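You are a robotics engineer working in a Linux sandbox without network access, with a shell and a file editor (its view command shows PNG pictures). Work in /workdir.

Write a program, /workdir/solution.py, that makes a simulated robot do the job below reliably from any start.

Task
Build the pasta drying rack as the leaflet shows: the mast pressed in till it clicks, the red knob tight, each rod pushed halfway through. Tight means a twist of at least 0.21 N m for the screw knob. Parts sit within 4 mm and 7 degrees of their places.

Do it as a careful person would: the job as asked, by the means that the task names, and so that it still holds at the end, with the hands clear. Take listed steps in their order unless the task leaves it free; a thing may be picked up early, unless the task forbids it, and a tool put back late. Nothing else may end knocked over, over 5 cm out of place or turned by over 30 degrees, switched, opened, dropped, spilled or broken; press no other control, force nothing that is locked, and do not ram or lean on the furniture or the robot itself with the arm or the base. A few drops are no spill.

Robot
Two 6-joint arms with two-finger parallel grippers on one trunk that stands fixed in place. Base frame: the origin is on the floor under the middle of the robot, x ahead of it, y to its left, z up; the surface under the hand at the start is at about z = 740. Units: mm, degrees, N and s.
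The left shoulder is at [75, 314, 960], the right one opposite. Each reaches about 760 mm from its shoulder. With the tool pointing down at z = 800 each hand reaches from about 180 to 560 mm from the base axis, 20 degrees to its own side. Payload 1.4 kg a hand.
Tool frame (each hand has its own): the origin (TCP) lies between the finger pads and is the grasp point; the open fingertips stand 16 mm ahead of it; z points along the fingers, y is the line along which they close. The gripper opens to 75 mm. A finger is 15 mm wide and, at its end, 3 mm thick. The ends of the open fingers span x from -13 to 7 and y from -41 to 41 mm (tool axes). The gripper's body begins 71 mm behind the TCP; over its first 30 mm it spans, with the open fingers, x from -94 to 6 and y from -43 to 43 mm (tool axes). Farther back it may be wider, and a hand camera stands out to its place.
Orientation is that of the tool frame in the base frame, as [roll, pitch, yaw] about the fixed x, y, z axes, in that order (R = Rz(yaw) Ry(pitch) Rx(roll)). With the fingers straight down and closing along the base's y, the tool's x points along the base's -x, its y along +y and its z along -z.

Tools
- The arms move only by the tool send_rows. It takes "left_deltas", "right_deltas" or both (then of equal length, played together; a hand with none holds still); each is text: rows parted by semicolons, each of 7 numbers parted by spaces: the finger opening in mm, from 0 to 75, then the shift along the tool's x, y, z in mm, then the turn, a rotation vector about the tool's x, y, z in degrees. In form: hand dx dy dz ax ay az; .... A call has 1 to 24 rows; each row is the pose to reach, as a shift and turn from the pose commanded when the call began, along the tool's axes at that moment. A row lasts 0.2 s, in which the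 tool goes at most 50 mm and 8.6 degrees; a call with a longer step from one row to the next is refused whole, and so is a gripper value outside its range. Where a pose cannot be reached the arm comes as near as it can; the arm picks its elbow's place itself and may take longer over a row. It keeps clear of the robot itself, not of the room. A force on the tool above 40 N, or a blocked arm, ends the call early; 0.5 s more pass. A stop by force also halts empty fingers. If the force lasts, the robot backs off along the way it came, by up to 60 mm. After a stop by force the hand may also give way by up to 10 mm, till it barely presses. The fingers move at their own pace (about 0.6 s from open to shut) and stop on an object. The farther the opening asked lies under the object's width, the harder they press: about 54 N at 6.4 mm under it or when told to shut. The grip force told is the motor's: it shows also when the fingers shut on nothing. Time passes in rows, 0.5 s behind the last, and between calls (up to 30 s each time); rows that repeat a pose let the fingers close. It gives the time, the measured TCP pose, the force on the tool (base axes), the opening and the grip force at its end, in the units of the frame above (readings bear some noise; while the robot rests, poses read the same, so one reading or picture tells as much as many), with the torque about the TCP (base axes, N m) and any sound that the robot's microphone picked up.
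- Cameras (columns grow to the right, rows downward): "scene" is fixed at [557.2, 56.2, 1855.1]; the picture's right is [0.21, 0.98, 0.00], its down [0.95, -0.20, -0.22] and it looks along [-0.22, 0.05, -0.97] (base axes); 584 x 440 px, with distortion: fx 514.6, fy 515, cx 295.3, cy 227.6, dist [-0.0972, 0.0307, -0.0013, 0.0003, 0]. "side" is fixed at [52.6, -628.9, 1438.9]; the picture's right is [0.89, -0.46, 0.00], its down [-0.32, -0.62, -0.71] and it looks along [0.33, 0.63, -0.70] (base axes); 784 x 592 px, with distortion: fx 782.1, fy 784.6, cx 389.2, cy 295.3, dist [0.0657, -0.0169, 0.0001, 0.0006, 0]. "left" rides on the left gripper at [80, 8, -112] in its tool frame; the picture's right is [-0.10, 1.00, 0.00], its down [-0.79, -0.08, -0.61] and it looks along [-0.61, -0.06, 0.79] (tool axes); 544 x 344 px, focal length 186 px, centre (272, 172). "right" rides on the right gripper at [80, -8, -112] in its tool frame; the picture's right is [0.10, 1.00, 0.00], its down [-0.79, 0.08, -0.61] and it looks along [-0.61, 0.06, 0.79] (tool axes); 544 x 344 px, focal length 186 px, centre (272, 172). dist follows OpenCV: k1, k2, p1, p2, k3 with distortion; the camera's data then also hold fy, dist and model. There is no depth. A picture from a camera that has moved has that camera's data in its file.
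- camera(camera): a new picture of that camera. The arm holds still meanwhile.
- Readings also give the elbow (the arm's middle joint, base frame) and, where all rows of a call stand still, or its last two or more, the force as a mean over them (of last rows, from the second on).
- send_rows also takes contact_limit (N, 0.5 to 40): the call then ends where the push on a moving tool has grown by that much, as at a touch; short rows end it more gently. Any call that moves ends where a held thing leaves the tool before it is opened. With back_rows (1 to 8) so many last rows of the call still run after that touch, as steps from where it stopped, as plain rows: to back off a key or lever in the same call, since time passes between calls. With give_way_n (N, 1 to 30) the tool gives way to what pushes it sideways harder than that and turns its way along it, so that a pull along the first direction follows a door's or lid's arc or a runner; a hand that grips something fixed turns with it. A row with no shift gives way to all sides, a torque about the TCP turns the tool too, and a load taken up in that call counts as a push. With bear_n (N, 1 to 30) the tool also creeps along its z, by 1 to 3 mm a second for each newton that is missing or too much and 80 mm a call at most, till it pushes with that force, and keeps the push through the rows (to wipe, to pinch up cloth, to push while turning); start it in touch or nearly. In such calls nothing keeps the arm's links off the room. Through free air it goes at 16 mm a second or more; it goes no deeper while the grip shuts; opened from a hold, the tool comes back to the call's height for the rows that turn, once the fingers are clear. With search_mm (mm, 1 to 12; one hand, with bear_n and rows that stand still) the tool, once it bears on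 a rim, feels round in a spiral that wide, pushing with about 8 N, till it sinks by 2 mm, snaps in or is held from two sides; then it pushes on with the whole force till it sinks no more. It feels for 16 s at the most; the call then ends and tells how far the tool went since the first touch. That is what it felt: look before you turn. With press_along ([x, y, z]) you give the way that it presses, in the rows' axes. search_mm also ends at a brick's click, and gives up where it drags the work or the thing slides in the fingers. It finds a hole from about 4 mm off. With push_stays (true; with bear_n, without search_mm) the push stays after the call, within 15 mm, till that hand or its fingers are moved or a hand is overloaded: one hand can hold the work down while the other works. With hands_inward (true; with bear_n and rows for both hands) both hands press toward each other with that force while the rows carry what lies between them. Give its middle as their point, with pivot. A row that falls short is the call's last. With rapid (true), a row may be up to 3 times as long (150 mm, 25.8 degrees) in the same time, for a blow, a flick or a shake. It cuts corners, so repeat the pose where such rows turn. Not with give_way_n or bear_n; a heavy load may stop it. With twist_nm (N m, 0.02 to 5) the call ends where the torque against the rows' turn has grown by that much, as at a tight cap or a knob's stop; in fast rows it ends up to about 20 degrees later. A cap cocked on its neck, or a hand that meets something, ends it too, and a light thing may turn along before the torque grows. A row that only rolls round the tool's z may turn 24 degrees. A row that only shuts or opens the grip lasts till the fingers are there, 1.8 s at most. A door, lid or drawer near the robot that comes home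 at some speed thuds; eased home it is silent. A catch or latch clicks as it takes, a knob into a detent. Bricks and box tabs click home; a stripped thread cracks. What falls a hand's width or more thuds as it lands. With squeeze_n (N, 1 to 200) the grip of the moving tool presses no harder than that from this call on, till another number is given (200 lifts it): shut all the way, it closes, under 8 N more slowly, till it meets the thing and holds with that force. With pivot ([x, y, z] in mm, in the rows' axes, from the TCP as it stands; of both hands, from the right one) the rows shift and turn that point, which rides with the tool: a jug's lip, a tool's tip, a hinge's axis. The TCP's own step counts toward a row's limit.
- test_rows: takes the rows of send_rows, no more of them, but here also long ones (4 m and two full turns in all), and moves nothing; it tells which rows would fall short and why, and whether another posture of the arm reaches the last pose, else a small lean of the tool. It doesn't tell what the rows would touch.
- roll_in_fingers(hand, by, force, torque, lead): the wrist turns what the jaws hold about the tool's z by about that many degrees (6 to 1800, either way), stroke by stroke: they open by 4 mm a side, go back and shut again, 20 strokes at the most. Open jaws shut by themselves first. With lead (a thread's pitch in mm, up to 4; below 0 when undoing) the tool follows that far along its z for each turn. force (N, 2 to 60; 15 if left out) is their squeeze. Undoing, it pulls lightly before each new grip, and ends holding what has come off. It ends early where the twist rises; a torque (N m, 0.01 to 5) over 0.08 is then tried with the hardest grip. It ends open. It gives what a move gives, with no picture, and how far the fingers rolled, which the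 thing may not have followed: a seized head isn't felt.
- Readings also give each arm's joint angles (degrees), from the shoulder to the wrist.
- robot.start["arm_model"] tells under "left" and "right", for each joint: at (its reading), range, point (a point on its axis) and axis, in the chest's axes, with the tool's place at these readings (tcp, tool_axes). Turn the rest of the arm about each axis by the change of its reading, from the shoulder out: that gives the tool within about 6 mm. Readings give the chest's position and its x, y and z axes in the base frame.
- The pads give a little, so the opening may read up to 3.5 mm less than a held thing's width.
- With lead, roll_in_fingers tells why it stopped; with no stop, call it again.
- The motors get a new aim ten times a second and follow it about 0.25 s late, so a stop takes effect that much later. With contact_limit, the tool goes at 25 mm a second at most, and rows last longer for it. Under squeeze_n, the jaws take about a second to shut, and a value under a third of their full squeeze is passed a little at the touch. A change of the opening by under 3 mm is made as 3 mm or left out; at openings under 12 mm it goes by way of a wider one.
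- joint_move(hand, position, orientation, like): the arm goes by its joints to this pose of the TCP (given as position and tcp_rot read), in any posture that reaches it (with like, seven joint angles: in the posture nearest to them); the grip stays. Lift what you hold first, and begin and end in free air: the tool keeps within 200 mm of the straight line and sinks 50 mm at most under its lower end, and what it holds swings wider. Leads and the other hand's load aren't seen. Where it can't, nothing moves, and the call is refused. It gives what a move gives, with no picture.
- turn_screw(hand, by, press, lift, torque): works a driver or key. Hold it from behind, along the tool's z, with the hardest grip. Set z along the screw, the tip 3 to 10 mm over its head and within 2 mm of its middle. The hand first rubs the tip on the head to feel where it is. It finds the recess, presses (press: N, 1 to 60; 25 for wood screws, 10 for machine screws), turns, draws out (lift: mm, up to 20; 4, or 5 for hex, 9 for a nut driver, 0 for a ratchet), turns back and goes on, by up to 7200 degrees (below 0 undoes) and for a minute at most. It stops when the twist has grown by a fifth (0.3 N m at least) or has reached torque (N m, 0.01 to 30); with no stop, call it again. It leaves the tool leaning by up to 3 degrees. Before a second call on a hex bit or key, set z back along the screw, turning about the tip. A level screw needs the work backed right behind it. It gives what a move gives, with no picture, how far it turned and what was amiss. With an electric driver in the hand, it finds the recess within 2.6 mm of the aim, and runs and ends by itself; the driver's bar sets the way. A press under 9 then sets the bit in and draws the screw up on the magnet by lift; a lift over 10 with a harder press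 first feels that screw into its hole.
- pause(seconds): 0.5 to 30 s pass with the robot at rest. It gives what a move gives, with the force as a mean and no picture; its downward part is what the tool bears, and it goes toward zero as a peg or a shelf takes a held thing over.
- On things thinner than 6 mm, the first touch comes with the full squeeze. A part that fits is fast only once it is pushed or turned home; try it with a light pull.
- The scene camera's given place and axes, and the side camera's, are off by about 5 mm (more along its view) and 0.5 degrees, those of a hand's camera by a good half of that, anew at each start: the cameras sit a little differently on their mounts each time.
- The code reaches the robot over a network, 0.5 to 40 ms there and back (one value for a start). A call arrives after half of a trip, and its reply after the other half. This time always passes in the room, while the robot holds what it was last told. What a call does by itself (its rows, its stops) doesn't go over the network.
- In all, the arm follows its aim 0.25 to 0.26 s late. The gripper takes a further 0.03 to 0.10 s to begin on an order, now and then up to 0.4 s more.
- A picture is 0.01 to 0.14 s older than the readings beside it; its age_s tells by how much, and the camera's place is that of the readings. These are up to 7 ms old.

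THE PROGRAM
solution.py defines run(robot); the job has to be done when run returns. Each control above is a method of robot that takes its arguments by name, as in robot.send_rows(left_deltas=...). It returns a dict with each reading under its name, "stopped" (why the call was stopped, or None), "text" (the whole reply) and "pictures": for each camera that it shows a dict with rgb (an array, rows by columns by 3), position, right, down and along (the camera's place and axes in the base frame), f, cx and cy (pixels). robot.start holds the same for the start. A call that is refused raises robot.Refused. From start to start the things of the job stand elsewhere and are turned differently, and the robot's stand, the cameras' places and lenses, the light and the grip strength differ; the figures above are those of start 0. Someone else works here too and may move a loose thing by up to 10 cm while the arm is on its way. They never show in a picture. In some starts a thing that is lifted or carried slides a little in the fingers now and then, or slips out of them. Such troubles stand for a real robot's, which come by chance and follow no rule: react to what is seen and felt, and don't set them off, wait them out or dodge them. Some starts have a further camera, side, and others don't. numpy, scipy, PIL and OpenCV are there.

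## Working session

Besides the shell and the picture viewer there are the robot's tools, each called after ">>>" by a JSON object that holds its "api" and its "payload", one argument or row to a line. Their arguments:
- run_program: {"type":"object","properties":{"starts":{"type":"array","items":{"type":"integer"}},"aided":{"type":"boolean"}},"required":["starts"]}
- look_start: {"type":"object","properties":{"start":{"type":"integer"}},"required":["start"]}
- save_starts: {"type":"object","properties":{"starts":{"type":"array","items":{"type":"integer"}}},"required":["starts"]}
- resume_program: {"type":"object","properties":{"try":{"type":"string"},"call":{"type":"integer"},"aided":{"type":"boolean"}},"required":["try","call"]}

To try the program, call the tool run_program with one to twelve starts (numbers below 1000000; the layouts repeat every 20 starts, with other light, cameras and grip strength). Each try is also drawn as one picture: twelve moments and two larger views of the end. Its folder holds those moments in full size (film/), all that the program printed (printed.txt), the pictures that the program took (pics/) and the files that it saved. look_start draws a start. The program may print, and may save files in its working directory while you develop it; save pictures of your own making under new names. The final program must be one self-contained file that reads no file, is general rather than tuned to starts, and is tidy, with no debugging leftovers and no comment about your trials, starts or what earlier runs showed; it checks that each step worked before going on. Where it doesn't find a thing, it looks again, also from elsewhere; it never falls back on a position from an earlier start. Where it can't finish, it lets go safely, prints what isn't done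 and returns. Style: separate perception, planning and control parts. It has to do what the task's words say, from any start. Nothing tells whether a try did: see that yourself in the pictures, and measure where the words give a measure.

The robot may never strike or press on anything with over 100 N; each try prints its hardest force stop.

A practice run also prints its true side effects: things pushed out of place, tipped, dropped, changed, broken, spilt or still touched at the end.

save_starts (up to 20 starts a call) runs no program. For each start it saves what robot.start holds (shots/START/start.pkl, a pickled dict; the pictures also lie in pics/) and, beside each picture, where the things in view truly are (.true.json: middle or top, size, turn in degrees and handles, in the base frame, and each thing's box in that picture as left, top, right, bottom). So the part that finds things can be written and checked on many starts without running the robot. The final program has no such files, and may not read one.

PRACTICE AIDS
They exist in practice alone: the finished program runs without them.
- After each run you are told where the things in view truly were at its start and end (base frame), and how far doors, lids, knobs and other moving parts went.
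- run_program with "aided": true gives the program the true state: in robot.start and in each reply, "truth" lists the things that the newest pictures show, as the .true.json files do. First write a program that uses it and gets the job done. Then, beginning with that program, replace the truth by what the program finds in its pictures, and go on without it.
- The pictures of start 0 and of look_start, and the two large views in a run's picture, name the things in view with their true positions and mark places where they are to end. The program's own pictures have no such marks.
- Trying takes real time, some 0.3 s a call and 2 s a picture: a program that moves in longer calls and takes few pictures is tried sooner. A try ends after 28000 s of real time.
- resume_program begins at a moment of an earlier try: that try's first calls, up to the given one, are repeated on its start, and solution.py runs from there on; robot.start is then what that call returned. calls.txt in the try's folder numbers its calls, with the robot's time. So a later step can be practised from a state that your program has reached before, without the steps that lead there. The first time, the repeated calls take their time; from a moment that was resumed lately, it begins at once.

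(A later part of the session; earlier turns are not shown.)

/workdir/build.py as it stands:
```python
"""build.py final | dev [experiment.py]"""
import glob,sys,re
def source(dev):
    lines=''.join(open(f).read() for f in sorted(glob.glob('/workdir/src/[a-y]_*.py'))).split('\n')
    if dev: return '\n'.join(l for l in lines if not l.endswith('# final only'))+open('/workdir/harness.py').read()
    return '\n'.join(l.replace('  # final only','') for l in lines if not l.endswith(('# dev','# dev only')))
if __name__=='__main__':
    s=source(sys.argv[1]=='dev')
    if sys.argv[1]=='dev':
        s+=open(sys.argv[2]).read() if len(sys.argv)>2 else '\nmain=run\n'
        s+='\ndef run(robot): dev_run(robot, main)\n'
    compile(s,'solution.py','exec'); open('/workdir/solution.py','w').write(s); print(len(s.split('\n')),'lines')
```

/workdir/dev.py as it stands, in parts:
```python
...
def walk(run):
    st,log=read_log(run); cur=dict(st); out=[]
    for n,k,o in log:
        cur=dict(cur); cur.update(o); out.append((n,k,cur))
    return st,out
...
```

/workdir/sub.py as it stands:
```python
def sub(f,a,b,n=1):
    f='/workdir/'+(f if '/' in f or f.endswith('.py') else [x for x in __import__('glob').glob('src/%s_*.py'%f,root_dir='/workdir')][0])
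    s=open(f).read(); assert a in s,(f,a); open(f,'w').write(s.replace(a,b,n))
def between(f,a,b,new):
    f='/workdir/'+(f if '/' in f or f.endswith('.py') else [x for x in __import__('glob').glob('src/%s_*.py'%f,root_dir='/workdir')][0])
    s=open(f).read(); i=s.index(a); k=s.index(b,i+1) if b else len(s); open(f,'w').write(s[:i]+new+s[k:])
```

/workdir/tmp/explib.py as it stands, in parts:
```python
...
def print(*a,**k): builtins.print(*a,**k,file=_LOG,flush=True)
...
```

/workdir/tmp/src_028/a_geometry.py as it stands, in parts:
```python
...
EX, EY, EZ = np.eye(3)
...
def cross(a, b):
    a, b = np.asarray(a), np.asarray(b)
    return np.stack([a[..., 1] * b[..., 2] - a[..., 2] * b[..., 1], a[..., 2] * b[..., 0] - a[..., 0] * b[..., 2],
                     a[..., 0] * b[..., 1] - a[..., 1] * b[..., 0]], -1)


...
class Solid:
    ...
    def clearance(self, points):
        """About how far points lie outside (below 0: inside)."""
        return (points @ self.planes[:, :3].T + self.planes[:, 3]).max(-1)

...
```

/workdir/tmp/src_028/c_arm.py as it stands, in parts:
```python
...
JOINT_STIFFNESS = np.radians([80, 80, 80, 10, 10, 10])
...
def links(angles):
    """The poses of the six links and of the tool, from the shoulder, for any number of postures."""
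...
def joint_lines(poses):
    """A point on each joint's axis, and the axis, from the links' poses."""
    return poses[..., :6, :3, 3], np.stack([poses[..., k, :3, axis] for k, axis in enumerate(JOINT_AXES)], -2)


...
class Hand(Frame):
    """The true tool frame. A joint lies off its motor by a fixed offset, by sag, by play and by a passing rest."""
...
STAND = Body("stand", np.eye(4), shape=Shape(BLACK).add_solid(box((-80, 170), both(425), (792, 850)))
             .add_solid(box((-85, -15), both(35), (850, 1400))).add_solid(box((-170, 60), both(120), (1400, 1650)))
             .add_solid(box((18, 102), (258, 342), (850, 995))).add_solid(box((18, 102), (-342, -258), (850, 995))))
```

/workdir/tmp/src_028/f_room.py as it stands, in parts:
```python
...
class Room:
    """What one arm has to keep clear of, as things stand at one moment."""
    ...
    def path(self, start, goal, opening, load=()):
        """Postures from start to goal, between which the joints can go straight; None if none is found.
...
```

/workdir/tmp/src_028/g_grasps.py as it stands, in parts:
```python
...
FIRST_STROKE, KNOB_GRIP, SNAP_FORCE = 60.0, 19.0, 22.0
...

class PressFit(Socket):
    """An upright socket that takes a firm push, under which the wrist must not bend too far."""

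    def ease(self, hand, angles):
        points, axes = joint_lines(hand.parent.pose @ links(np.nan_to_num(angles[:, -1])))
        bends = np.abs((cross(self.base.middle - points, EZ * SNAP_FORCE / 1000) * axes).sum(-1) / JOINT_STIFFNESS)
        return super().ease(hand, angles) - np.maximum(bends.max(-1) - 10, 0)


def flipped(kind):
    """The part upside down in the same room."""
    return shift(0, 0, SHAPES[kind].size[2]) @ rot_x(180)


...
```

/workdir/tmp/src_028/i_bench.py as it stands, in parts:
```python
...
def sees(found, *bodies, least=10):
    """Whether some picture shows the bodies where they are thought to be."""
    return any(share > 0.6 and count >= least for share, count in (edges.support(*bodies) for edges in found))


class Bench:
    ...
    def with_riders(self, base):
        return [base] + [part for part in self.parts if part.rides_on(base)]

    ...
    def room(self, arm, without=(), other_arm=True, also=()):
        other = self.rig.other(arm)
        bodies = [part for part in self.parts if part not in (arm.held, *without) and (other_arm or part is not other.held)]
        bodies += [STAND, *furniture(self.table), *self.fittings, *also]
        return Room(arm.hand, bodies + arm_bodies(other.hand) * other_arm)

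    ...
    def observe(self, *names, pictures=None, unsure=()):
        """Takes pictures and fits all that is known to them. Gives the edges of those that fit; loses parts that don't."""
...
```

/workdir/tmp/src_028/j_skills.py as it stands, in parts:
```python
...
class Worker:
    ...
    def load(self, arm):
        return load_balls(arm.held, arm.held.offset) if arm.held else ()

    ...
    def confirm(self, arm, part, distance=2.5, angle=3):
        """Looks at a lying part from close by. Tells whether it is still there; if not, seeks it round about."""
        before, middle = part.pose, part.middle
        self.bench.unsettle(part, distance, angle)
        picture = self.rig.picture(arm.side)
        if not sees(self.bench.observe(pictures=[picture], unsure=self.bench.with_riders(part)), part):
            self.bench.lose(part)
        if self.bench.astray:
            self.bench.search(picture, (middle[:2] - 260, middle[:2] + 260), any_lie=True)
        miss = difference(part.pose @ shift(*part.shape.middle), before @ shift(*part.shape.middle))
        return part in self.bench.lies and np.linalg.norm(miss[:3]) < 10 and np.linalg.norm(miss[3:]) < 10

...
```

```bash
cd /workdir && sed -n 1,190p src/c_arm.py | grep -v "^$" | sed -n 1,200p
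```

```text
# =====================================================================================
# The arms: kinematics, their errors, and the room that they take up
# =====================================================================================
SHOULDERS = {"left": shift(60, 300, 960), "right": shift(60, -300, 960)}
JOINT_AXES = (2, 1, 1, 1, 0, 2)
JOINT_PLACES = np.array([(0, 0, 0), (20, 0, 0), (0, 0, 264), (-60, 0, 245), (0, 0, 74), (0, 0, 0)], float)
TOOL_PLACE = np.array([44.0, 0.0, 166.3])
JOINT_RANGES = np.array([(-148, 173), (-88, 118), (2, 175), (-88, 88), (-88, 88), (-118, 118)], float)
JOINT_STIFFNESS = np.radians([80, 80, 80, 10, 10, 10])
JOINT_FRICTION = np.array([0.45, 0.55, 0.55, 0.65, 0.65, 0.6])
LOAD_FRICTION = np.array([0.0, 0.06, 0.04, 0.15, 0.3, 0.0])
MAX_OPENING, STRAIGHT_ELBOW = 75.0, 16.0
def links(angles):
    """The poses of the six links and of the tool, from the shoulder, for any number of postures."""
    radians = np.radians(angles)
    poses = np.tile(np.eye(4), radians.shape[:-1] + (7, 1, 1))
    poses[..., :6, :3, 3], poses[..., 6, :3, 3] = JOINT_PLACES, TOOL_PLACE
    cos, sin = np.cos(radians), np.sin(radians)
    for k, axis in enumerate(JOINT_AXES):
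        i, j = (axis + 1) % 3, (axis + 2) % 3
        poses[..., k, i, i] = poses[..., k, j, j] = cos[..., k]
        poses[..., k, j, i], poses[..., k, i, j] = sin[..., k], -sin[..., k]
    for k in range(1, 7):
        poses[..., k, :, :] = poses[..., k - 1, :, :] @ poses[..., k, :, :]
    return poses
def joint_lines(poses):
    """A point on each joint's axis, and the axis, from the links' poses."""
    return poses[..., :6, :3, 3], np.stack([poses[..., k, :3, axis] for k, axis in enumerate(JOINT_AXES)], -2)
def joint_effects(poses, point):
    """How a point on the tool shifts (mm) and how the tool turns (degrees) for a degree of each joint."""
    points, axes = joint_lines(poses)
    return np.hstack([cross(np.radians(axes), point - points), axes]).T
def posture(tool):
    """The joint angles for tool poses given from the shoulder; nan where they are out of reach."""
    axes = tool[..., :3, :3]
    wrist = tool[..., :3, 3] - axes @ TOOL_PLACE
    swing = np.arctan2(wrist[..., 1], wrist[..., 0])
    cos, sin = np.cos(swing)[..., None], np.sin(swing)[..., None]
    ahead, aside = cos * axes[..., 0, :] + sin * axes[..., 1, :], cos * axes[..., 1, :] - sin * axes[..., 0, :]
    pitch = (np.arctan2(ahead[..., 2], axes[..., 2, 2]) + 1) % (2 * np.pi) - 1
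    out = np.hypot(wrist[..., 0], wrist[..., 1]) - JOINT_PLACES[1, 0] - JOINT_PLACES[4, 2] * np.sin(pitch)
    up = wrist[..., 2] - JOINT_PLACES[4, 2] * np.cos(pitch)
    upper, fore = np.linalg.norm(JOINT_PLACES[2:4], axis=1)
    cosine = (out ** 2 + up ** 2 - upper ** 2 - fore ** 2) / (2 * upper * fore)
    bend = np.arccos(np.where(np.abs(cosine) < 1, cosine, np.nan))
    lean = np.arctan2(out, up) - np.arctan2(fore * np.sin(bend), upper + fore * np.cos(bend))
    elbow = bend - np.arctan2(JOINT_PLACES[3, 0], JOINT_PLACES[3, 2])
    return np.degrees(np.stack([swing, lean, elbow, pitch - lean - elbow, -np.arcsin(np.clip(aside[..., 2], -1, 1)),
                                np.arctan2(aside[..., 0], aside[..., 1])], -1))
def slackness(angles):
    """0 for a firm posture. It grows as the elbow straightens or the wrist folds, where the robot sets its joints less exactly."""
    bend, fold = np.radians(angles[..., 2]) + np.arctan2(*JOINT_PLACES[3, ::2]), np.radians(angles[..., 4])
    return np.clip(0.72 / np.nan_to_num(np.sin(bend) ** 2 * np.abs(np.cos(fold)) + 1e-3, nan=1e-3) - 1, 0, 20)
def weight_torques(angles):
    """About what torque (N m) the arm's own weight puts on each joint."""
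    poses = links(angles)
    points, axes = joint_lines(poses)
    torques = np.zeros(np.shape(angles))
    for link, middle, mass in ((1, (0, 0, 132), 1.3), (2, (-30, 0, 122), 1.0), (3, (0, 0, 74), 0.8), (5, (0, 0, 80), 0.7)):
        arms = (poses[..., link, :3, :] @ (*middle, 1))[..., None, :] - points
        torques[..., :link + 1] += (cross(arms, EZ * -9.81e-3 * mass) * axes).sum(-1)[..., :link + 1]
    return torques
class Hand(Frame):
    """The true tool frame. A joint lies off its motor by a fixed offset, by sag, by play and by a passing rest."""
    USUAL_ERRORS = np.array([(0, 0, 0, 0, 0, 0), (0, 0.03, 0.05, 0.35, 0.5, 0), (0.15, 0, 0, 0.08, 0.12, 0.1), (0,) * 6])
    ERROR_SIGMA = np.array([(1.5, 2, 2, 3, 3, 3), (0.01, 0.1, 0.15, 0.3, 0.4, 0.01), (0.05, 0.01, 0.01, 0.05, 0.07, 0.06),
                            (0.06, 0.09, 0.09, 0.13, 0.12, 0.1)])
    def __init__(self, side):
        super().__init__(np.eye(4), Frame(SHOULDERS[side]))
        self.side, self.errors, self.opening = side, self.USUAL_ERRORS, MAX_OPENING
        self.trail, self.strain, self.barred = np.zeros(6), np.zeros(6), []
        self.set_motors(np.zeros(6))
    def _causes(self, motors):
        torques = weight_torques(motors) + self.strain
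        return np.stack([np.ones_like(torques), torques, np.clip(self.trail + 10 * torques, -1, 1), np.ones_like(torques)], -2)
    def set_motors(self, motors):
        self.motors, self.causes = motors, self._causes(motors)
        self.correct(np.zeros(self.errors.size))
    def correct(self, step):
        self.errors = self.errors + step.reshape(self.errors.shape)
        self.angles = self.motors + (self.errors * self.causes).sum(0)
        self.offset = links(self.angles)[6]
    def jacobian(self, angles, point):
        return joint_effects(self.parent.pose @ links(angles), point)
    def own_twists(self):
        twists = self.jacobian(self.angles, np.zeros(3))
        twists[3:] = np.radians(twists[3:])
        return np.hstack([twists * cause for cause in self.causes])
    def motors_for(self, angles):
        return angles - (self.errors * self._causes(angles - self.errors[0])).sum(-2)
    def angles_for(self, poses):
        return posture(inverse(self.parent.pose) @ poses)
    def pose_at(self, angles):
        return self.parent.pose @ links(angles)[..., 6, :, :]
    def leeway(self, angles):
        """How many degrees the tightest joint has left; far below 0 for what is out of reach."""
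        motors = angles - self.errors[0]
        spare = np.minimum(motors - JOINT_RANGES[:, 0], JOINT_RANGES[:, 1] - motors)
        spare[..., 2] = np.minimum(spare[..., 2], (np.minimum(motors, angles)[..., 2] - STRAIGHT_ELBOW) / 1.5)
        return np.nan_to_num(spare.min(-1), nan=-99.0)
def chain(start, end, count):
    """A row of balls (x, y, z, radius)."""
    return np.linspace(start, end, count)
def finger_balls(side, opening):
    """Balls along the rims of a finger, which is a wedge that flares toward the tool's -x."""
    rims = np.vstack([chain((3.2, 2, 13.2, 2.8), (-5.5, 2, 13.2, 2.8), 3),
                      chain((3, 2.2, 8, 3), (2, 4.5, -16, 5), 5), chain((1, 8, -27, 8), (-3, 15, -54, 15), 3),
                      chain((-10, 2.2, 9, 3), (-32, 4.5, -18, 5), 7), chain((-42, 8, -32, 8), (-62, 15, -54, 13), 3),
                      [(-6, 3, -2, 4), (-14, 5, -18, 7), (-20, 11, -38, 13), (-32, 15, -56, 15),
                       (-78, 8, -58, 10), (-78, 22, -58, 10), (-89, 8, -60, 8), (-89, 22, -60, 8)]])
    return rims * (1, side, 1, 1) + (0, side * opening / 2, 0, 0)
def tool_balls(side, opening):
    """The first FINGER_BALLS of them are the fingers."""
    lens = 8 if side == "left" else -8
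    plate = [(x, y, -80, 13) for x in (-83, -63, -44, -24, -4) for y in (-36, -18, 0, 18, 36)]
    racks = [(x, y * (opening / 2 + 20), -72, 14) for x in (-72, -44, -16, -4) for y in (1, -1)]
    return np.vstack([finger_balls(1, opening), finger_balls(-1, opening), plate, racks, [(-82, 0, -106, 19)],
                      chain((-44, 0, -108, 32), (-44, 0, -178, 33), 4), chain((-5, lens, -121, 8), (70, lens, -121, 8), 6),
                      [(87, lens, -121, 17)]])
FINGER_BALLS = 2 * len(finger_balls(1, 0))
LINK_BALLS = {1: chain((0, 0, 40, 46), (0, 0, 264, 48), 6),
              2: np.vstack([[(-45, 0, 15, 54)], chain((-60, 0, 55, 42), (-60, 0, 245, 45), 6)]),
              3: np.array([(-45, 0, 74, 37), (-70, 0, 74, 37), (-35, 0, 25, 44)], float)}
def arm_balls(hand, angles, opening, load=()):
    """The balls of the tool, then of its load, then of the links: middles for each posture, and radii."""
    poses = hand.parent.pose @ links(angles)
    groups = [(6, np.vstack([tool_balls(hand.side, opening), np.reshape(load, (-1, 4))])), *LINK_BALLS.items()]
    middles = [balls[:, :3] @ np.swapaxes(poses[..., k, :3, :3], -1, -2) + poses[..., k, None, :3, 3] for k, balls in groups]
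    return np.concatenate(middles, -2), np.concatenate([balls[:, 3] for _, balls in groups])
@functools.lru_cache(32)
def tool_shape(opening):
    tool = Shape(BLACK).add_solid(box((-94, 6), both(max(45, opening / 2 + 33)), (-92, -66)))
    tool.add_solid(drum(30, (-200, -92), 8, -44)).add_solid(box((-94, -70), both(16), (-118, -92)))
    tool.add_solid(box((-15, 75), both(13), (-128, -116))).add_solid(box((88, 106), both(20), (-137, -106)))
    outlines = ([(6, 16, 3), (-9, 16, 3), (6, -20, 10), (-38, -20, 10)], [(6, -20, 10), (-38, -20, 10), (7, -40, 20), (-62, -40, 20)],
                [(7, -40, 20), (-62, -40, 20), (7, -54, 31), (-94, -54, 31), (7, -66, 31), (-94, -66, 31)])
    for side, outline in itertools.product((1, -1), outlines):
        tool.add_solid(Solid([(x, side * (opening / 2 + y), z) for x, z, thick in outline for y in (0, thick)]))
    return tool
def arm_bodies(hand, angles=None, opening=None):
    """The arm as solids: as it is, or as it would be."""
    poses, tool = hand.parent.pose @ links(hand.angles if angles is None else angles), tool_shape(round(opening or hand.opening))
    bodies = [Body("hand", np.eye(4), hand, tool) if angles is None else Body("hand", poses[6], shape=tool)]
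    return bodies + [Body("link", poses[k], shape=shape) for k, shape in LINK_SHAPES.items()]
LINK_SHAPES = {1: Shape(BLACK).add_solid(drum(44, (-115, 300), 8)), 2: Shape(BLACK).add_solid(drum(46, (-20, 280), 8, -55)),
               3: Shape(BLACK).add_solid(box((-100, -10), both(34), (0, 108)))}
```

```bash
cd /workdir && cat > tmp/q10.py <<'EOF'
from dev import *
import re
# commanded postures at the mast press: how near they come to the stand and to the arm itself
for d in sorted(glob.glob('/workdir/runs/02[578]_start*')):
    if not os.path.exists(d+'/traces.pkl'): continue
    txt=open(d+'/log.txt').read().split('\n')
    a=[l for l in txt if 'approach mast' in l]; r=[l for l in txt if 'released mast' in l]
    if not a or not r: continue
    n0,n1=int(a[-1].split()[0]),int(r[-1].split()[0]); side=a[-1].split()[4]
    pushes=[float(l.split()[3]) for l in txt if ' push ' in l and n0<int(l.split()[0])<=n1]
    tr=[t for t in pickle.load(open(d+'/traces.pkl','rb')) if n0<t[0]<=n1 and t[1]==side and t[8]=='mast']
    t=max(tr,key=lambda t:np.abs(t[5]-t[4]).max()); h=Hand(side); h.errors=np.zeros((4,6)); room=Room(h,[STAND]); room0=Room(h,[])
    lead=(t[5]-t[4])/max(pushes[-1],1)
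    out=[]
    for F in (0,pushes[-1],26,34):
        q=t[4]+lead*F; out.append('%.0f/%.0f'%(room.clearance(q,28)[0],room0.clearance(q,28)[0]))
    print(d[-11:],side[0],'last',pushes[-1],t[4].round(),(lead*22).round(),out,'body' if any('meet the robot' in l for l in txt) else '')
EOF
./py tmp/q10.py | sed 's/\.00//g'
```

```text
/025_start0 l last 14.0 [-23 7 135 1 55 50] [1 5 4 9 -11 -1] ['30/30', '30/30', '30/30', '30/30'] 
/025_start1 l last 14.0 [-48 23 134 -35 34 15] [-0 7 5 19 -4 -1] ['30/30', '24/30', '-9/30', '-24/30'] 
/025_start2 l last 22.0 [-30 37 92 22 62 64] [-0 5 4 9 -17 -0] ['30/30', '30/30', '30/30', '30/30'] 
/025_start3 l last 14.0 [-47 54 90 -42 -62 -8] [-0 9 4 15 3 -0] ['30/30', '30/30', '30/30', '30/30'] 
/025_start4 l last 22.0 [-57 31 129 -40 -60 -28] [1 7 3 17 7 -0] ['30/30', '13/30', '12/30', '4/30'] 
/025_start5 r last 18.0 [40 29 110 -1 56 46] [-0 5 4 14 -12 1] ['30/30', '30/30', '30/30', '30/30'] 
027_start66 l last 18.0 [-17 72 70 -66 71 -10] [0 10 5 14 3 1] ['30/30', '30/30', '30/30', '30/30'] 
027_start67 l last 14.0 [-62 33 111 -4 -56 -44] [0 8 5 11 10 1] ['30/30', '-1/30', '-1/30', '-6/30'] 
027_start68 l last 18.0 [-49 33 112 -3 -55 -44] [0 7 4 13 12 1] ['30/30', '30/30', '17/30', '-8/30'] 
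027_start69 l last 18.0 [-59 62 90 -73 -69 11] [1 7 4 16 -5 -0] ['30/30', '26/30', '24/30', '19/30'] 
027_start70 l last 14.0 [-38 17 142 -54 -25 -11] [1 7 5 23 -1 1] ['30/30', '30/30', '6/30', '-29/30'] 
027_start71 r last 8.0 [14 41 95 -14 -35 -18] [1 10 3 15 2 0] ['30/30', '30/30', '30/30', '30/30'] 
027_start72 l last 18.0 [-22 57 81 -11 69 37] [0 6 5 11 -13 -1] ['30/30', '30/30', '30/30', '30/30'] 
027_start73 l last 18.0 [-68 35 114 -29 -58 -23] [0 6 5 17 9 -0] ['30/30', '-6/30', '-6/30', '-23/30'] 
027_start75 r last 18.0 [37 48 75 37 62 66] [0 8 4 5 -17 -1] ['30/30', '30/30', '30/30', '30/30'] 
027_start76 l last 8.0 [-43 28 129 -57 -9 -4] [0 5 6 20 -0 3] ['30/30', '30/30', '30/30', '23/30'] 
027_start77 l last 18.0 [-11 46 92 65 47 -62] [-0 6 1 -8 -18 1] ['30/30', '30/30', '30/30', '30/30'] 
028_start78 l last 18.0 [-33 50 98 -33 57 23] [-0 6 4 16 -9 0] ['30/30', '30/30', '30/30', '30/30'] 
028_start79 l last 18.0 [-18 42 84 36 63 74] [0 7 3 5 -17 0] ['30/30', '30/30', '30/30', '30/30'] 
028_start80 l last 14.0 [-23 6 132 8 53 53] [0 5 5 8 -14 -0] ['30/30', '30/30', '30/30', '30/30'] 
028_start81 l last 18.0 [-48 22 135 -35 32 14] [1 7 4 18 -2 -1] ['30/30', '18/30', '-2/30', '-23/30'] 
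028_start82 l last 18.0 [-31 37 94 17 62 61] [0 5 4 7 -15 1] ['30/30', '30/30', '30/30', '30/30'] 
028_start83 l last 14.0 [-47 55 89 -42 -63 -7] [0 10 4 16 3 -0] ['30/30', '30/30', '30/30', '30/30'] 
028_start84 l last 18.0 [-57 30 130 -39 -59 -28] [0 7 5 16 6 -0] ['30/30', '16/30', '7/30', '-3/30'] 
028_start85 r last 22.0 [40 30 110 -1 56 45] [0 7 4 13 -10 1] ['30/30', '30/30', '30/30', '30/30'] 
028_start87 l last 18.0 [-62 32 112 -4 -55 -43] [-0 5 4 13 12 -1] ['30/30', '-16/30', '-23/30', '-23/30'] 
028_start88 l last 22.0 [-50 32 112 -3 -54 -43] [-0 7 4 13 12 0] ['30/30', '23/30', '9/30', '-11/30'] 
028_start93 l last 18.0 [-68 34 115 -28 -57 -23] [1 5 4 16 9 -0] ['25/30', '-8/30', '-9/30', '-13/30'] 
028_start94 l last 18.0 [-60 13 138 -20 -66 -37] [0 4 3 14 12 -0] ['22/30', '-21/30', '-40/30', '-48/30'] body
```

```bash
cd /workdir && cp tmp/dry_out.txt tmp/dry_before.txt; cat > tmp/ed37.py <<'EOF'
import sys; sys.path.insert(0,'/workdir')
from sub import *
between('g','class PressFit','def flipped','''class PressFit(Socket):
    """An upright socket that takes a firm push, for which the arm must not have to aim too far on, or into its stand."""

    def ease(self, hand, angles):
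        seated = np.nan_to_num(angles[:, -1])
        points, axes = joint_lines(hand.parent.pose @ links(seated))
        leads = (cross(self.base.middle - points, -EZ * SNAP_FORCE / 1000) * axes).sum(-1) / JOINT_STIFFNESS
        gaps = Room(hand, [STAND]).clearance(seated + 1.2 * leads, 28)
        return super().ease(hand, angles) - np.maximum(np.abs(leads).max(-1) - 10, 0) - np.maximum(-10 - gaps, 0) / 2


''')
sub('j','''        if not sees(self.bench.observe(pictures=[picture], unsure=self.bench.with_riders(part)), part):
''','''        if not sees(self.bench.observe(pictures=[picture], unsure=self.bench.with_riders(part)), part, least=6):
''')
EOF
python3 tmp/ed37.py; python3 build.py dev; ./py tmp/dry.py 14 7 | cut -c1-330; grep "^14 \|^7 " tmp/dry_before.txt | cut -c1-330
for s in 94 85 79 83 87; do echo "== $s"; grep -v " pic \|STATE\|trials" runs/028_start$s/log.txt | grep -B4 -A2 "SETBACK" | cut -c1-220 | grep -v "make room" | head -40; done
```

```text
3221 lines
14 cpu 24 take knob l -9|SET [510.00 315.00]|take mast l -16|-> l -12 |goal [370.00 40.00] 5 from [364.00 63.00] 10 [] -9 left|take short  l -18|-> l -12 stop15|take spacer l -12|-> l -9 stop15|take medium l -6|-> l -2 |take spacer l -12|SET [470.00 475.00]|take spacer l -10|-> l -7 |take long b l -8|-> l -4 |take collar l -12|-
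    The knob holds against a twist of 0.50 N m.|take rod l -11|-> l -5 |take rod r -8|-> r -3 |take rod r -13|-> r -5 |take rod r -6|-> r -1 |take rod r -16|-> r -6 |take rod r -10|-> r -3 |
    The rack is built.
7 cpu 33 take knob l -4|SET [482.00 260.00]|take mast l -11|-> l -5 |goal [350.00 20.00] -179 from [381.00 -48.00] -178 [] -9 left|take short  r -22|-> r -7 stop15|take spacer l -12|-> l -9 stop15|take medium l -6|-> l -2 |take spacer l -12|SET [402.00 500.00]|take spacer l -10|-> l -7 |take long b l -7|-> l -4 |take collar r -1
    The knob holds against a twist of 0.50 N m.|take rod r -11|SET [233.00 161.00]|take rod l -7|-> l -2 |take rod r -8|-> r -0 |take rod r -18|-> r -9 |take rod r -6|-> r -1 |take rod r -13|-> r -6 |take rod r -8|-> r -1 |
    The rack is built.
14 cpu 26 take knob l -9|SET [510.00 315.00]|take mast l -14|-> l -11 |goal [370.00 40.00] 5 from [364.00 63.00] 10 [] -9 left|take short  l -18|-> l -12 stop15|take spacer l -12|-> l -9 stop15|take medium l -6|-> l -2 |take spacer l -12|SET [470.00 475.00]|take spacer l -10|-> l -7 |take long b l -8|-> l -4 |take collar l -12|-
7 cpu 40 take knob l -4|SET [482.00 260.00]|take mast l -9|-> l -5 |goal [350.00 20.00] -179 from [381.00 -48.00] -178 [] -9 left|take short  r -22|-> r -7 stop15|take spacer l -12|-> l -9 stop15|take medium l -6|-> l -2 |take spacer l -12|SET [402.00 500.00]|take spacer l -10|-> l -7 |take long b l -7|-> l -4 |take collar r -12
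== 94
   3    7.7 found rod [359.67 -190.55 757.00] True
   3    7.7 found rod [372.04 -224.22 757.00] True
  17   37.1 DONE find the parts
  17   37.1 take knob left -6.79 [-1.35 0.00 23.80] [-0.09 -0.00 -1.00]
  24   50.2 found knob [192.10 -7.30 753.00] True
  24   50.2 take knob left -6.12 [-1.35 0.00 23.72] [-0.09 -0.00 -1.00]
  30   61.9 found knob [192.14 -7.86 753.00] True
  30   61.9 take knob left -6.14 [-1.35 0.00 23.72] [-0.09 -0.00 -1.00]
  32   67.7   rack pushed? [19.29 9.46]
  36   74.0 found knob [192.89 -7.41 753.00] True
  36   74.0 take knob left -5.56 [-1.35 -0.00 23.72] [-0.09 -0.00 -1.00]
--
 106  166.5 take short block left -21.06 [-39.67 0.00 19.80] [0.41 0.49 -0.77]
 112  177.4 at grip [-0.01 0.47 0.50 -1.35 0.51 -0.27]
 113  178.5 grip width 35.60 36.00
 115  180.3 in hand [-1.82 0.65 -1.04 -0.50 -1.86 -0.10] [0.85 33.00]
 115  180.3 SETBACK at 'put the short block on': the short block sits badly in the fingers  ['attempt', 'stack_up', 'mount', 'approach']
 117  182.0 set down short block -8.18 [270.00 509.00 740.00]
 119  187.4 in hand [1.15 -0.27 0.84 0.19 1.84 0.04] [0.93 29.00]
--
 168  260.1 approach spacer left -9.38 stop 15.00 [359.86 45.26 962.85] [0.77 0.07 -0.63]
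 171  272.9 doubts [1.44 1.71 1.97]
 174  277.9 in hand [-0.27 0.11 0.19 -0.35 -0.20 0.35] [1.00 14.00 0.92 26.00]
 176  277.9 in hand [0.03 0.03 -0.04 0.01 0.23 0.17] [1.00 22.00 0.92 26.00]
 178  281.6 SETBACK at 'put the spacer on': the rack has been moved  ['attempt', 'stack_up', 'mount', 'enter', 'align', 'look']
 183  290.0 found the rack [369.16 44.84 754.99] 0.93
 183  290.0 approach spacer left -9.49 stop 15.00 [360.70 44.51 962.44] [0.77 0.07 -0.64]
== 85
 156  238.3 DONE put the spacer on
 156  238.3 take medium block left -5.80 [-56.40 0.02 18.48] [0.77 0.01 -0.64]
 158  244.0 poor 0 strays ['medium block']
 158  244.0 found medium block [560.56 371.28 752.00] True
 158  244.0 SETBACK at 'put the medium block on': the medium block has been moved  ['attempt', 'stack_up', 'mount', 'fetch', 'take']
 160  246.2 take medium block left -5.85 [-56.39 -0.00 18.41] [0.77 -0.03 -0.64]
 162  247.8 SETBACK at 'put the medium block on': the medium block has been moved  ['attempt', 'stack_up', 'mount', 'fetch', 'take']
 168  259.0 take medium block left -5.85 [-56.39 -0.00 18.43] [0.76 -0.04 -0.64]
 175  268.1 at grip [-0.67 0.32 0.74 0.88 0.65 0.71]
--
 237  359.9 in hand [0.15 0.15 -0.19 -0.22 0.13 0.07] [1.00 65.00]
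 244  367.1 fetch spacer -47.22 -39.28
 244  367.1 take spacer left -39.28 [-18.10 0.00 22.66] [0.71 -0.41 -0.57]
 247  371.9 poor 1 strays []
 247  371.9 SETBACK at 'put the spacer on': the spacer has been moved  ['attempt', 'stack_up', 'mount', 'fetch', 'take']
 252  379.9 found spacer [732.17 86.87 754.00] False
 252  379.9 fetch spacer -46.21 -38.24
== 79
  82  128.2   slide [-116.97 -2.40 -0.35 0.08 0.01 11.51] 7.00
  83  131.0   slide [-82.72 -2.31 0.00 0.00 0.00 9.47] 9.68
  84  133.3   slide [-44.55 -1.72 0.00 0.00 0.00 6.45] 11.34
  85  136.1 !! stops so far: 1 | stopped in row 9 (right hand): the arm was blocked; the commanded pose is now the measured one
  87  137.6 SETBACK at 'set the rack within reach': stopped in row 9 (right hand): the arm was blocked; the commanded pose is now the measured one  ['attempt', 'place_rack', 'slide', 'line', 'follow', 'send']
  91  141.9 goal [350.00 20.00] 91.01 from [394.55 21.72 755.00] 84.56 [] ((-9.176888896444666), 'right')
  93  143.8 SETBACK at 'set the rack within reach': the rack has been moved  ['attempt', 'place_rack', 'slide']
  99  157.3 goal [350.00 20.00] 91.01 from [360.62 16.60 755.16] 88.77 [] ((-8.883474403520584), 'right')
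 106  168.5 at grip [0.59 0.06 1.31 0.04 -0.25 -0.45]
== 83
 731 1128.5   rod at -1.20 [-1.19 -0.09 -0.00 0.18 -0.34 0.01]
 737 1134.0 released rod -0.25 [0.11 0.82 0.00 -0.11 0.02 -0.00] [0.89 37.00 1.00 42.00 0.91 97.00]
 737 1134.0 DONE push rod 2 through the medium block
 737 1134.0 take rod right -9.43 [-6.58 -0.00 69.74] [0.57 0.02 -0.82]
 737 1134.0 SETBACK at 'push rod 1 through the long block': no clear path to fold the arm  ['attempt', 'thread_rod', 'mount', 'fetch', 'take', 'go', 'park']
 740 1153.9 take rod right -9.43 [-6.58 -0.00 69.74] [0.57 0.02 -0.82]
 740 1153.9 SETBACK at 'push rod 1 through the long block': no clear path to fold the arm  ['attempt', 'thread_rod', 'mount', 'fetch', 'take', 'go', 'park']
 748 1191.4 take rod right -9.43 [-6.58 -0.00 69.74] [0.57 0.02 -0.82]
 754 1199.5 at grip [-0.72 0.04 0.72 -0.28 0.55 -0.00]
== 87
  81  126.0 take short block right -6.48 [-42.40 -0.00 18.40] [0.68 0.35 -0.64]
  90  142.0 at grip [-0.70 -0.45 0.18 0.08 1.09 0.50]
  91  143.1 grip width 35.70 36.00
  92  144.9 !! stopped in row 6 (right hand): the held thing left the tool; the commanded pose is now the measured one
  94  146.4 SETBACK at 'put the short block on': stopped in row 6 (right hand): the held thing left the tool; the commanded pose is now the measured one  ['attempt', 'stack_up', 'mount', 'fetch', 'take', 'follow', 'send'
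 100  156.5 found short block [390.48 220.48 752.00] True
 100  156.5 take short block right -6.50 [-42.40 0.00 18.38] [0.68 0.36 -0.64]
--
 222  341.6 approach spacer right -7.34 stop 0.00 [343.42 13.60 1012.39] [0.78 0.02 -0.63]
 223  345.8 doubts [1.20 1.56 2.05]
 226  351.3 in hand [-0.23 0.01 -0.10 -0.27 -0.62 -0.04] [1.00 22.00 0.69 35.00]
 228  351.3 in hand [-0.24 -0.00 0.12 -0.05 -0.51 0.11] [1.00 22.00 0.74 35.00]
 230  354.5 SETBACK at 'put the spacer on': the rack has been moved  ['attempt', 'stack_up', 'mount', 'enter', 'align', 'look']
 235  364.9 found the rack [351.42 13.75 754.99] 0.89
 235  364.9 approach spacer right -7.96 stop 0.00 [352.92 5.19 1011.97] [-0.02 0.77 -0.64]
--
 259  395.8 take long block left -6.95 [25.61 0.04 18.55] [0.76 0.05 -0.64]
 264  403.3 at grip [0.57 -0.74 0.67 0.29 -0.18 0.10]
 265  405.0 grip width 35.40 36.00
 266  406.9 !! stopped in row 6 (left hand): the held thing left the tool; the commanded pose is now the measured one
 268  408.3 SETBACK at 'put the long block on': stopped in row 6 (left hand): the held thing left the tool; the commanded pose is now the measured one  ['attempt', 'stack_up', 'mount', 'fetch', 'take', 'follow', 'send']
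 274  419.4 found long block [468.77 345.37 752.00] True
 274  419.4 take long block left -6.85 [25.60 0.00 18.37] [0.75 0.15 -0.64]
--
 329  503.6 released collar 0.32 [0.36 0.19 0.00 0.16 0.17 -0.00] [0.98 42.00 0.53 17.00]
 329  503.6 DONE put the collar on
 329  503.6 fetch knob None None
 329  503.6 drag knob left -24.38 [215.71 10.28 772.11] [-0.01 0.26 -0.97] [2.49 -69.96 -0.00] 0.00
 331  510.4 SETBACK at 'set the knob on': no clear path  ['attempt', 'set_knob', 'mount', 'fetch', 'drag', 'go']
 333  511.9 fetch knob None None
 333  511.9 drag knob right -26.32 [208.29 -7.11 764.17] [-0.37 0.80 -0.47] [29.08 -63.68 -0.00] 0.00
--
 580  977.5 take rod left -7.68 [-13.47 0.00 76.74] [0.36 0.33 -0.87]
 589  996.2 at grip [-0.43 -0.04 0.26 -1.05 0.46 0.37]
 590  997.4 grip width 8.40 10.00
 591  999.0 !! stopped in row 6 (left hand): the held thing left the tool; the commanded pose is now the measured one
 593 1000.5 SETBACK at 'push rod 1 through the short block': stopped in row 6 (left hand): the held thing left the tool; the commanded pose is now the measured one  ['attempt', 'thread_rod', 'mount', 'fetch', 'take', 'fo
 598 1006.2 found rod [426.25 249.09 745.00] False
 598 1006.2 take rod left -7.75 [-13.40 0.00 183.27] [0.36 0.33 -0.87]
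```

```bash
cd /workdir && grep -v "trials" runs/028_start94/log.txt | awk '$1>=168 && $1<=200' | cut -c1-170;  grep -v "trials" runs/028_start85/log.txt | awk '$1>=156 && $1<=172' | cut -c1-170; python3 - <<'EOF'
import cv2, numpy as np
ims=[cv2.imread(f'runs/028_start{s}/fit/{n}.jpg') for s,n in ((94,'0173_left'),(94,'0174_right'),(87,'0225_right'),(87,'0226_left'),(85,'0162_left'),(85,'0247_left'))]
print([i is None for i in ims])
ims=[i if i is not None else np.zeros((688,1088,3),np.uint8) for i in ims]
cv2.imwrite('tmp/v.png',cv2.resize(np.vstack([np.hstack(ims[:2]),np.hstack(ims[2:4]),np.hstack(ims[4:])]),None,fx=0.7,fy=0.7,interpolation=cv2.INTER_AREA))
EOF
```

```text
 168  260.1   pic 0168_left sup 0.99/145 
 168  260.1 in hand [-0.27 -0.19 0.04 -0.01 0.72 -0.06] [1.00 24.00]
 168  260.1 approach spacer left -9.38 stop 15.00 [359.86 45.26 962.85] [0.77 0.07 -0.63]
 171  272.9 doubts [1.44 1.71 1.97]
 174  277.9   pic 0173_left sup 1.00/14 
 174  277.9   pic 0174_right sup 0.80/353 mediu:0.67/76 knob:0.00/41
 174  277.9 in hand [-0.27 0.11 0.19 -0.35 -0.20 0.35] [1.00 14.00 0.92 26.00]
 176  277.9   pic 0175_left sup 1.00/22 
 176  277.9   pic 0176_right sup 0.80/353 mediu:0.66/76 knob:0.00/41
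 176  277.9 in hand [0.03 0.03 -0.04 0.01 0.23 0.17] [1.00 22.00 0.92 26.00]
 178  281.6 SETBACK at 'put the spacer on': the rack has been moved  ['attempt', 'stack_up', 'mount', 'enter', 'align', 'look']
 183  290.0   pic 0183_scene sup 1.00/928 
 183  290.0 found the rack [369.16 44.84 754.99] 0.93
 183  290.0 approach spacer left -9.49 stop 15.00 [360.70 44.51 962.44] [0.77 0.07 -0.64]
 184  293.8 doubts [0.81 1.08 1.89]
 187  300.0   pic 0186_left sup 1.00/49 
 187  300.0   pic 0187_right sup 1.00/247 
 187  300.0 in hand [-0.43 -0.21 0.41 -0.07 -0.38 -0.21] [1.00 23.00 1.00 36.00]
 187  300.0   align True 46.43 [0.42 1.24 0.00 0.19 -0.03 -0.19] [0.26 0.31]
 193  305.0   pic 0192_left sup 0.98/120 
 193  305.0   pic 0193_right sup 0.98/240 
 193  305.0 in hand [0.47 0.02 -0.07 -0.19 0.21 0.04] [0.96 24.00 0.83 30.00]
 193  305.0   align True 3.81 [-0.93 -0.48 0.00 0.55 0.63 -0.57] [0.23 0.29]
 195  308.1   push 0.0 N left 96.01 [-0.36 -0.65 0.00 -0.13 0.13 0.05] [-0.10 -1.34 1.11 -1.27 -0.92 -0.36]
 196  309.7   push 0.0 N left 89.04 [0.26 1.09 0.00 -0.15 -0.14 0.03] [0.17 -0.87 0.44 -0.68 -0.82 0.40]
 197  311.6   push 0.0 N left 62.30 [-1.94 -2.11 0.00 -0.25 0.07 -0.10] [0.00 -0.29 0.63 -0.84 -0.58 -0.09]
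 198  313.6   push 0.0 N left 37.83 [0.18 -0.06 0.00 -0.13 -0.03 0.02] [0.55 0.88 0.92 -1.02 -0.63 0.53]
 199  315.5   push 0.0 N left 12.85 [0.45 0.30 0.00 -0.38 -0.15 0.12] [-0.09 1.05 0.36 -0.38 -0.86 -0.36]
 156  238.3   pic 0155_left sup 0.98/632 
 156  238.3   pic 0156_right sup 0.99/225 
 156  238.3 released spacer 0.30 [0.20 0.20 0.00 -0.16 0.14 0.38] [0.84 38.00 0.95 19.00]
 156  238.3 DONE put the spacer on
 156  238.3 STATE step06 call 156
 156  238.3 take medium block left -5.80 [-56.40 0.02 18.48] [0.77 0.01 -0.64]
 158  244.0   pic 0158_left sup 0.50/164 colla:0.00/15 mediu:0.00/67
 158  244.0 poor 0 strays ['medium block']
 158  244.0   pic 0158_left sup 0.85/97 colla:0.00/15
 158  244.0 found medium block [560.56 371.28 752.00] True
 158  244.0   pic 0158_left sup 1.00/80 
 158  244.0 SETBACK at 'put the medium block on': the medium block has been moved  ['attempt', 'stack_up', 'mount', 'fetch', 'take']
 160  246.2 take medium block left -5.85 [-56.39 -0.00 18.41] [0.77 -0.03 -0.64]
 162  247.8   pic 0162_left sup 0.94/240 colla:0.00/10
 162  247.8 SETBACK at 'put the medium block on': the medium block has been moved  ['attempt', 'stack_up', 'mount', 'fetch', 'take']
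 168  259.0   pic 0168_scene sup 0.99/1142 
 168  259.0 take medium block left -5.85 [-56.39 -0.00 18.43] [0.76 -0.04 -0.64]
 170  262.9   pic 0170_left sup 0.97/229 colla:0.00/6
[False, False, False, False, False, False]
```

View /workdir/tmp/v.png

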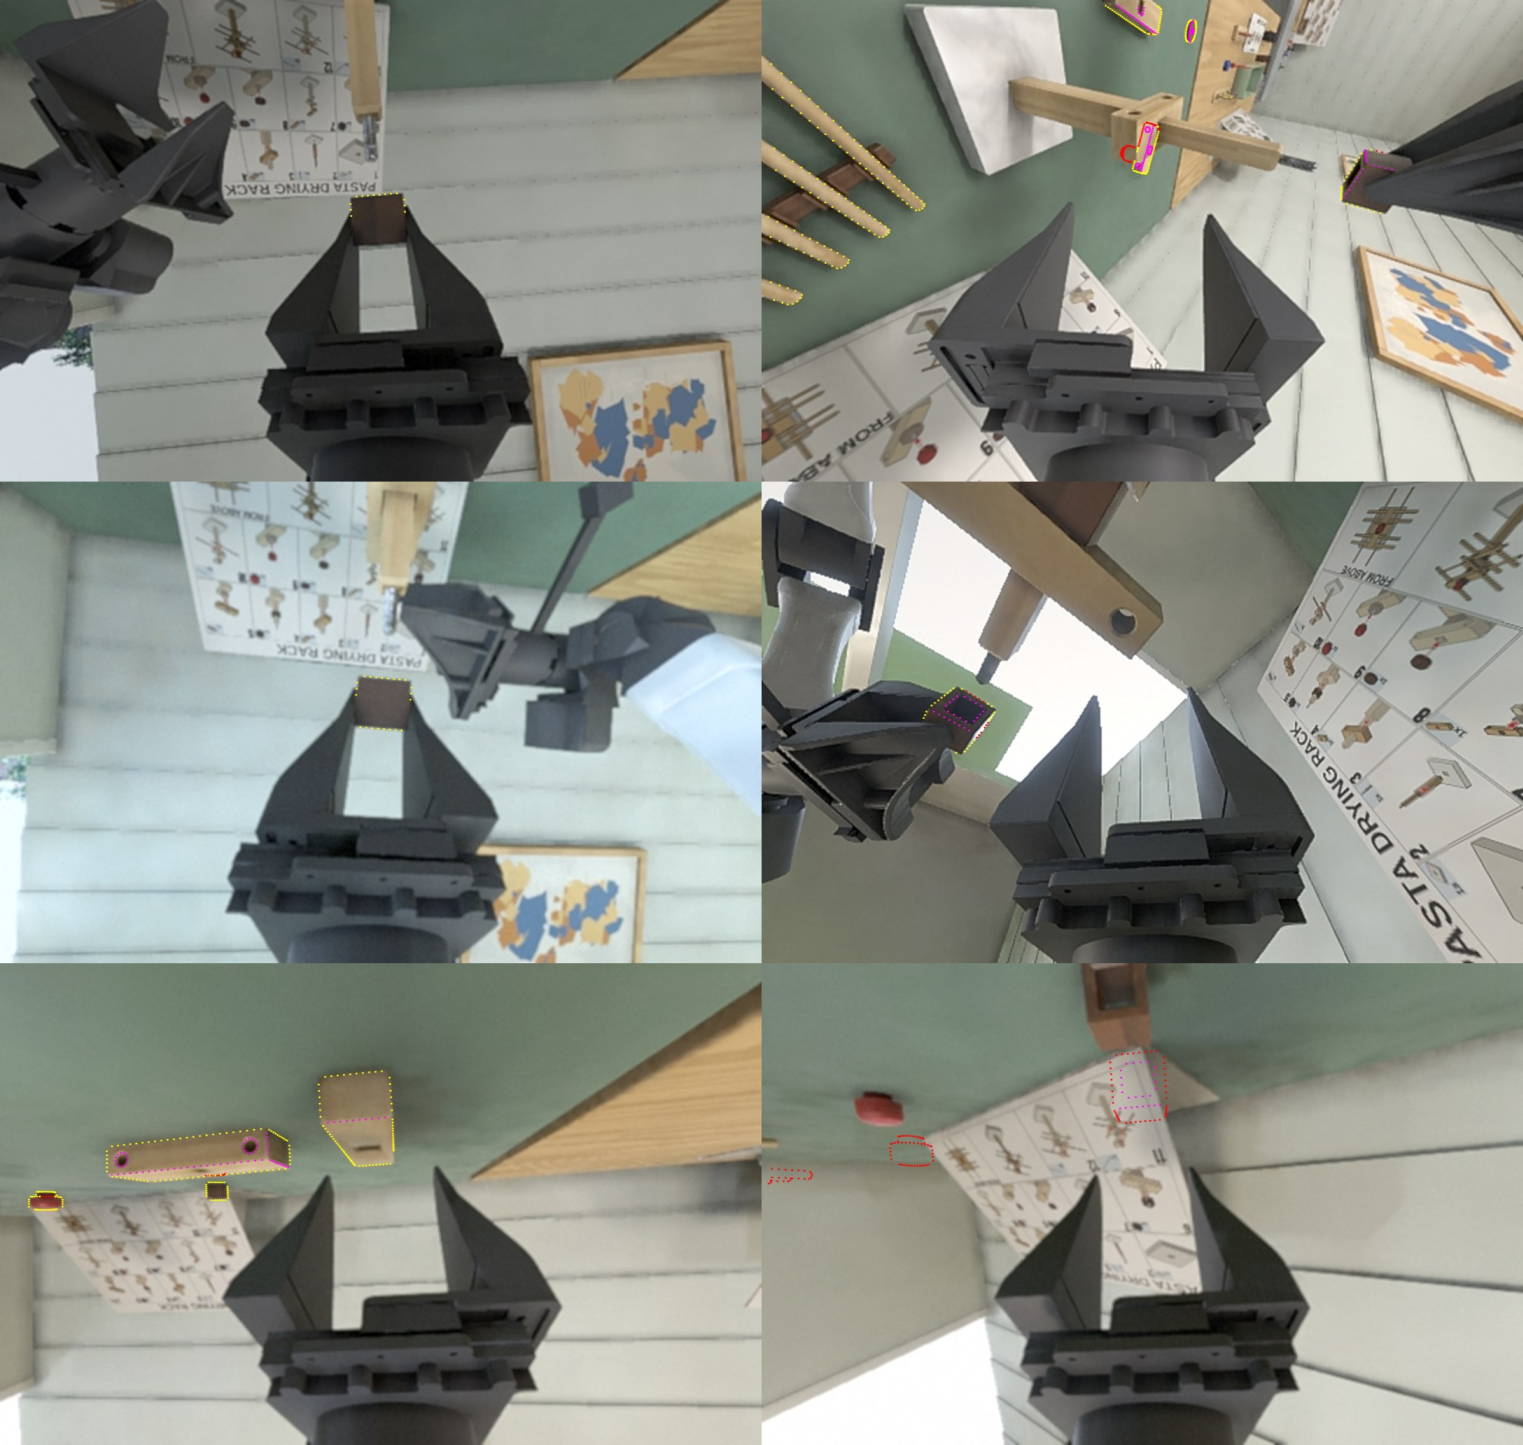

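```bash
cd /workdir && grep -h "strays \[.*foot" -B2 runs/02[78]_start*/log.txt | cut -c1-150 | head -40; cat > tmp/q11.py <<'EOF'
from dev import *
for t in pickle.load(open('/workdir/runs/028_start85/traces.pkl','rb')):
    if 243<=t[0]<=262: print(t[0],t[1],t[4].round(1),(t[5]-t[4]).round(1))
st,log=walk('028_start85')
for n,k,c in log[244:248]: print(n,c.get('t'),c.get('left_position'),c.get('left_tcp_rot'),c.get('left_contact_force'),c.get('left_joint angles'),[ (p.get('age_s'),np.round(p['position']),np.round(p['along'],2)) for p in c.get('pictures',{}).values()])
EOF
./py tmp/q11.py | sed 's/0 / /g'; grep -v "trials" runs/028_start85/log.txt | awk '$1>=247 && $1<=290' | cut -c1-150
```

```text
  68  127.6   pic 0067_left sup 0.87/419 foot:0.00/12 rod:0.67/66
  68  127.6   pic 0068_right sup 0.70/319 foot:0.00/86 space:0.62/26
  68  127.6 poor 0 strays ['foot']
--
 128  206.2   rack pushed? [-105.18 -114.80]
 128  206.2   pic 0128_scene sup 0.78/1185 long :0.61/80 mast:0.00/126 foot:0.00/92
 128  206.2 poor 0 strays ['foot']
--
 211  322.4 take spacer right -10.73 [0.00 8.40 18.38] [0.66 0.40 -0.64]
 215  332.6   pic 0215_right sup 0.88/187 foot:0.18/22
 215  332.6 poor 0 strays ['foot']
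--
 144  210.2 take medium block left -11.86 [-55.07 0.01 18.92] [0.69 0.18 -0.71]
 146  214.7   pic 0146_left sup 0.93/214 foot:0.33/21
 146  214.7 poor 0 strays ['foot']
--
 160  246.0 take spacer left -11.85 [-8.39 0.00 18.52] [0.62 0.45 -0.64]
 163  252.7   pic 0163_left sup 0.92/221 foot:0.20/20
 163  252.7 poor 0 strays ['foot']
243 left [1.1 30.7 111.4 11.7 1.4 3.30] [0.0 -1.6 0.9 0.7 0.1 0.10]
246 left [-14.3 81.3 24.3 23.5 13.5 11.80] [-0.2 -0.2 2.5 -2.2 0.7 0.80]
251 left [45.8 -50.9 125.7 56.3 1.0 2.80] [0.2 -0.2 0.7 1.1 -0.2 0.20]
254 left [-14.5 79.1 27.1 19.9 13.0 11.80] [-0.0 1.8 0.3 -0.7 0.6 0.60]
256 left [-14.4 79.9 31.4 16.4 12.0 11.10] [0.0 1.4 0.5 -0.9 -0.5 -0.60]
257 left [-14.6 82.9 29.6 14.4 12.0 11.10] [-0.3 1.2 0.8 -1.9 -0.7 -0.70]
258 left [-14.5 82.5 30.7 13.7 11.9 11.20] [-0.1 0.4 1.3 -1.2 -1.0 -0.00]
259 left [-14.5 81.8 32.0 12.7 11.8 10.90] [0.0 0.7 1.0 -1.1 0.1 -0.60]
26 left [-14.5 81.6 33.2 12.0 11.9 10.80] [-0.0 0.3 1.6 -1.8 -0.0 -0.60]
262 left [-14.6 79.0 30.9 17.9 11.9 10.90] [-0.2 -1.8 -1.8 1.8 0.2 0.60]
send_rows 368.8 [478.9, 306.3, 795.2] [179.8, 26.2, 177.4] [3.0, 0.1, -2.4] [-1.1, 30.7, 0.0, 111.5, 11.7, 88.6, -3.3] []
send_rows 371.9 [721.7, 100.5, 808.1] [178.7, 52.1, 146.9] [1.3, -0.3, 0.8] [14.3, 81.3, 0.0, 24.3, 23.5, 76.5, -11.8] []
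camera 371.9 [721.7, 100.5, 808.1] [178.7, 52.1, 146.9] [1.3, -0.3, 0.8] [14.3, 81.3, 0.0, 24.3, 23.5, 76.5, -11.8] [(0.041, array([610.00, 180.00, 814.00]), array([0.81, -0.58, -0.00]))]
send_rows 373.1 [722.8, 101.1, 807.1] [178.7, 52.1, 147.0] [3.0, -0.4, 0.5] [14.2, 82.6, 0.0, 21.9, 24.6, 76.6, -11.7] []
 247  371.9   pic 0247_left sup 0.00/123 space:0.00/46 knob:0.00/51 rod:0.00/6 rod:0.00/17
 247  371.9 poor 1 strays []
 247  371.9 SETBACK at 'put the spacer on': the spacer has been moved  ['attempt', 'stack_up', 'mount', 'fetch', 'take']
 252  379.9   pic 0252_scene sup 0.99/1031 
 252  379.9 found spacer [732.17 86.87 754.00] False
 252  379.9   pic 0252_scene sup 1.00/46 
 252  379.9 fetch spacer -46.21 -38.24
 252  379.9 take spacer left -38.24 [-18.09 0.00 22.66] [0.72 -0.40 -0.57]
 255  387.0   pic 0255_left sup 0.99/115 
 260  392.9 at grip [0.64 0.28 5.96 -0.23 -0.54 0.14]
 261  394.5 grip width 26.90 28.00
 263  396.2   pic 0263_left sup 0.95/101 
 263  396.2 in hand [0.66 -0.31 2.30 -0.27 5.48 0.30] [0.94 32.00]
 263  396.2 set down spacer -10.79 [387.00 180.00 740.00]
 266  403.5   pic 0266_left sup 0.99/170 
 266  403.5 in hand [0.62 -0.09 0.01 -0.30 0.37 0.16] [1.00 32.00]
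 273  411.3   pic 0273_left sup 0.98/160 
 273  411.3 take spacer left -10.38 [-8.40 -0.00 18.40] [0.06 -0.76 -0.64]
 276  418.5   pic 0276_left sup 0.83/418 foot:0.64/66 rod:0.56/25 rod:0.73/30
 279  422.4 at grip [0.49 0.43 1.00 1.33 -0.22 -0.50]
 280  423.6 grip width 27.40 28.00
 282  425.3   pic 0282_left sup 0.84/339 foot:0.66/76 rod:0.76/63
 282  425.3 in hand [-0.02 -0.33 0.54 -0.08 1.69 -0.09] [1.00 22.00]
 282  425.3 approach spacer left -6.85 stop 0.00 [381.61 37.87 1012.93] [0.77 0.08 -0.64]
 284  431.8 doubts [0.73 0.95 1.55]
 287  437.8   pic 0286_left sup 0.96/184 mast:0.69/26
 287  437.8   pic 0287_right sup 1.00/206 
 287  437.8 in hand [1.65 -0.06 0.73 0.41 0.91 0.32] [1.00 24.00 1.00 36.00]
 287  437.8   align True 45.62 [1.41 1.87 0.00 -0.36 0.81 -0.43] [0.18 0.26]
```

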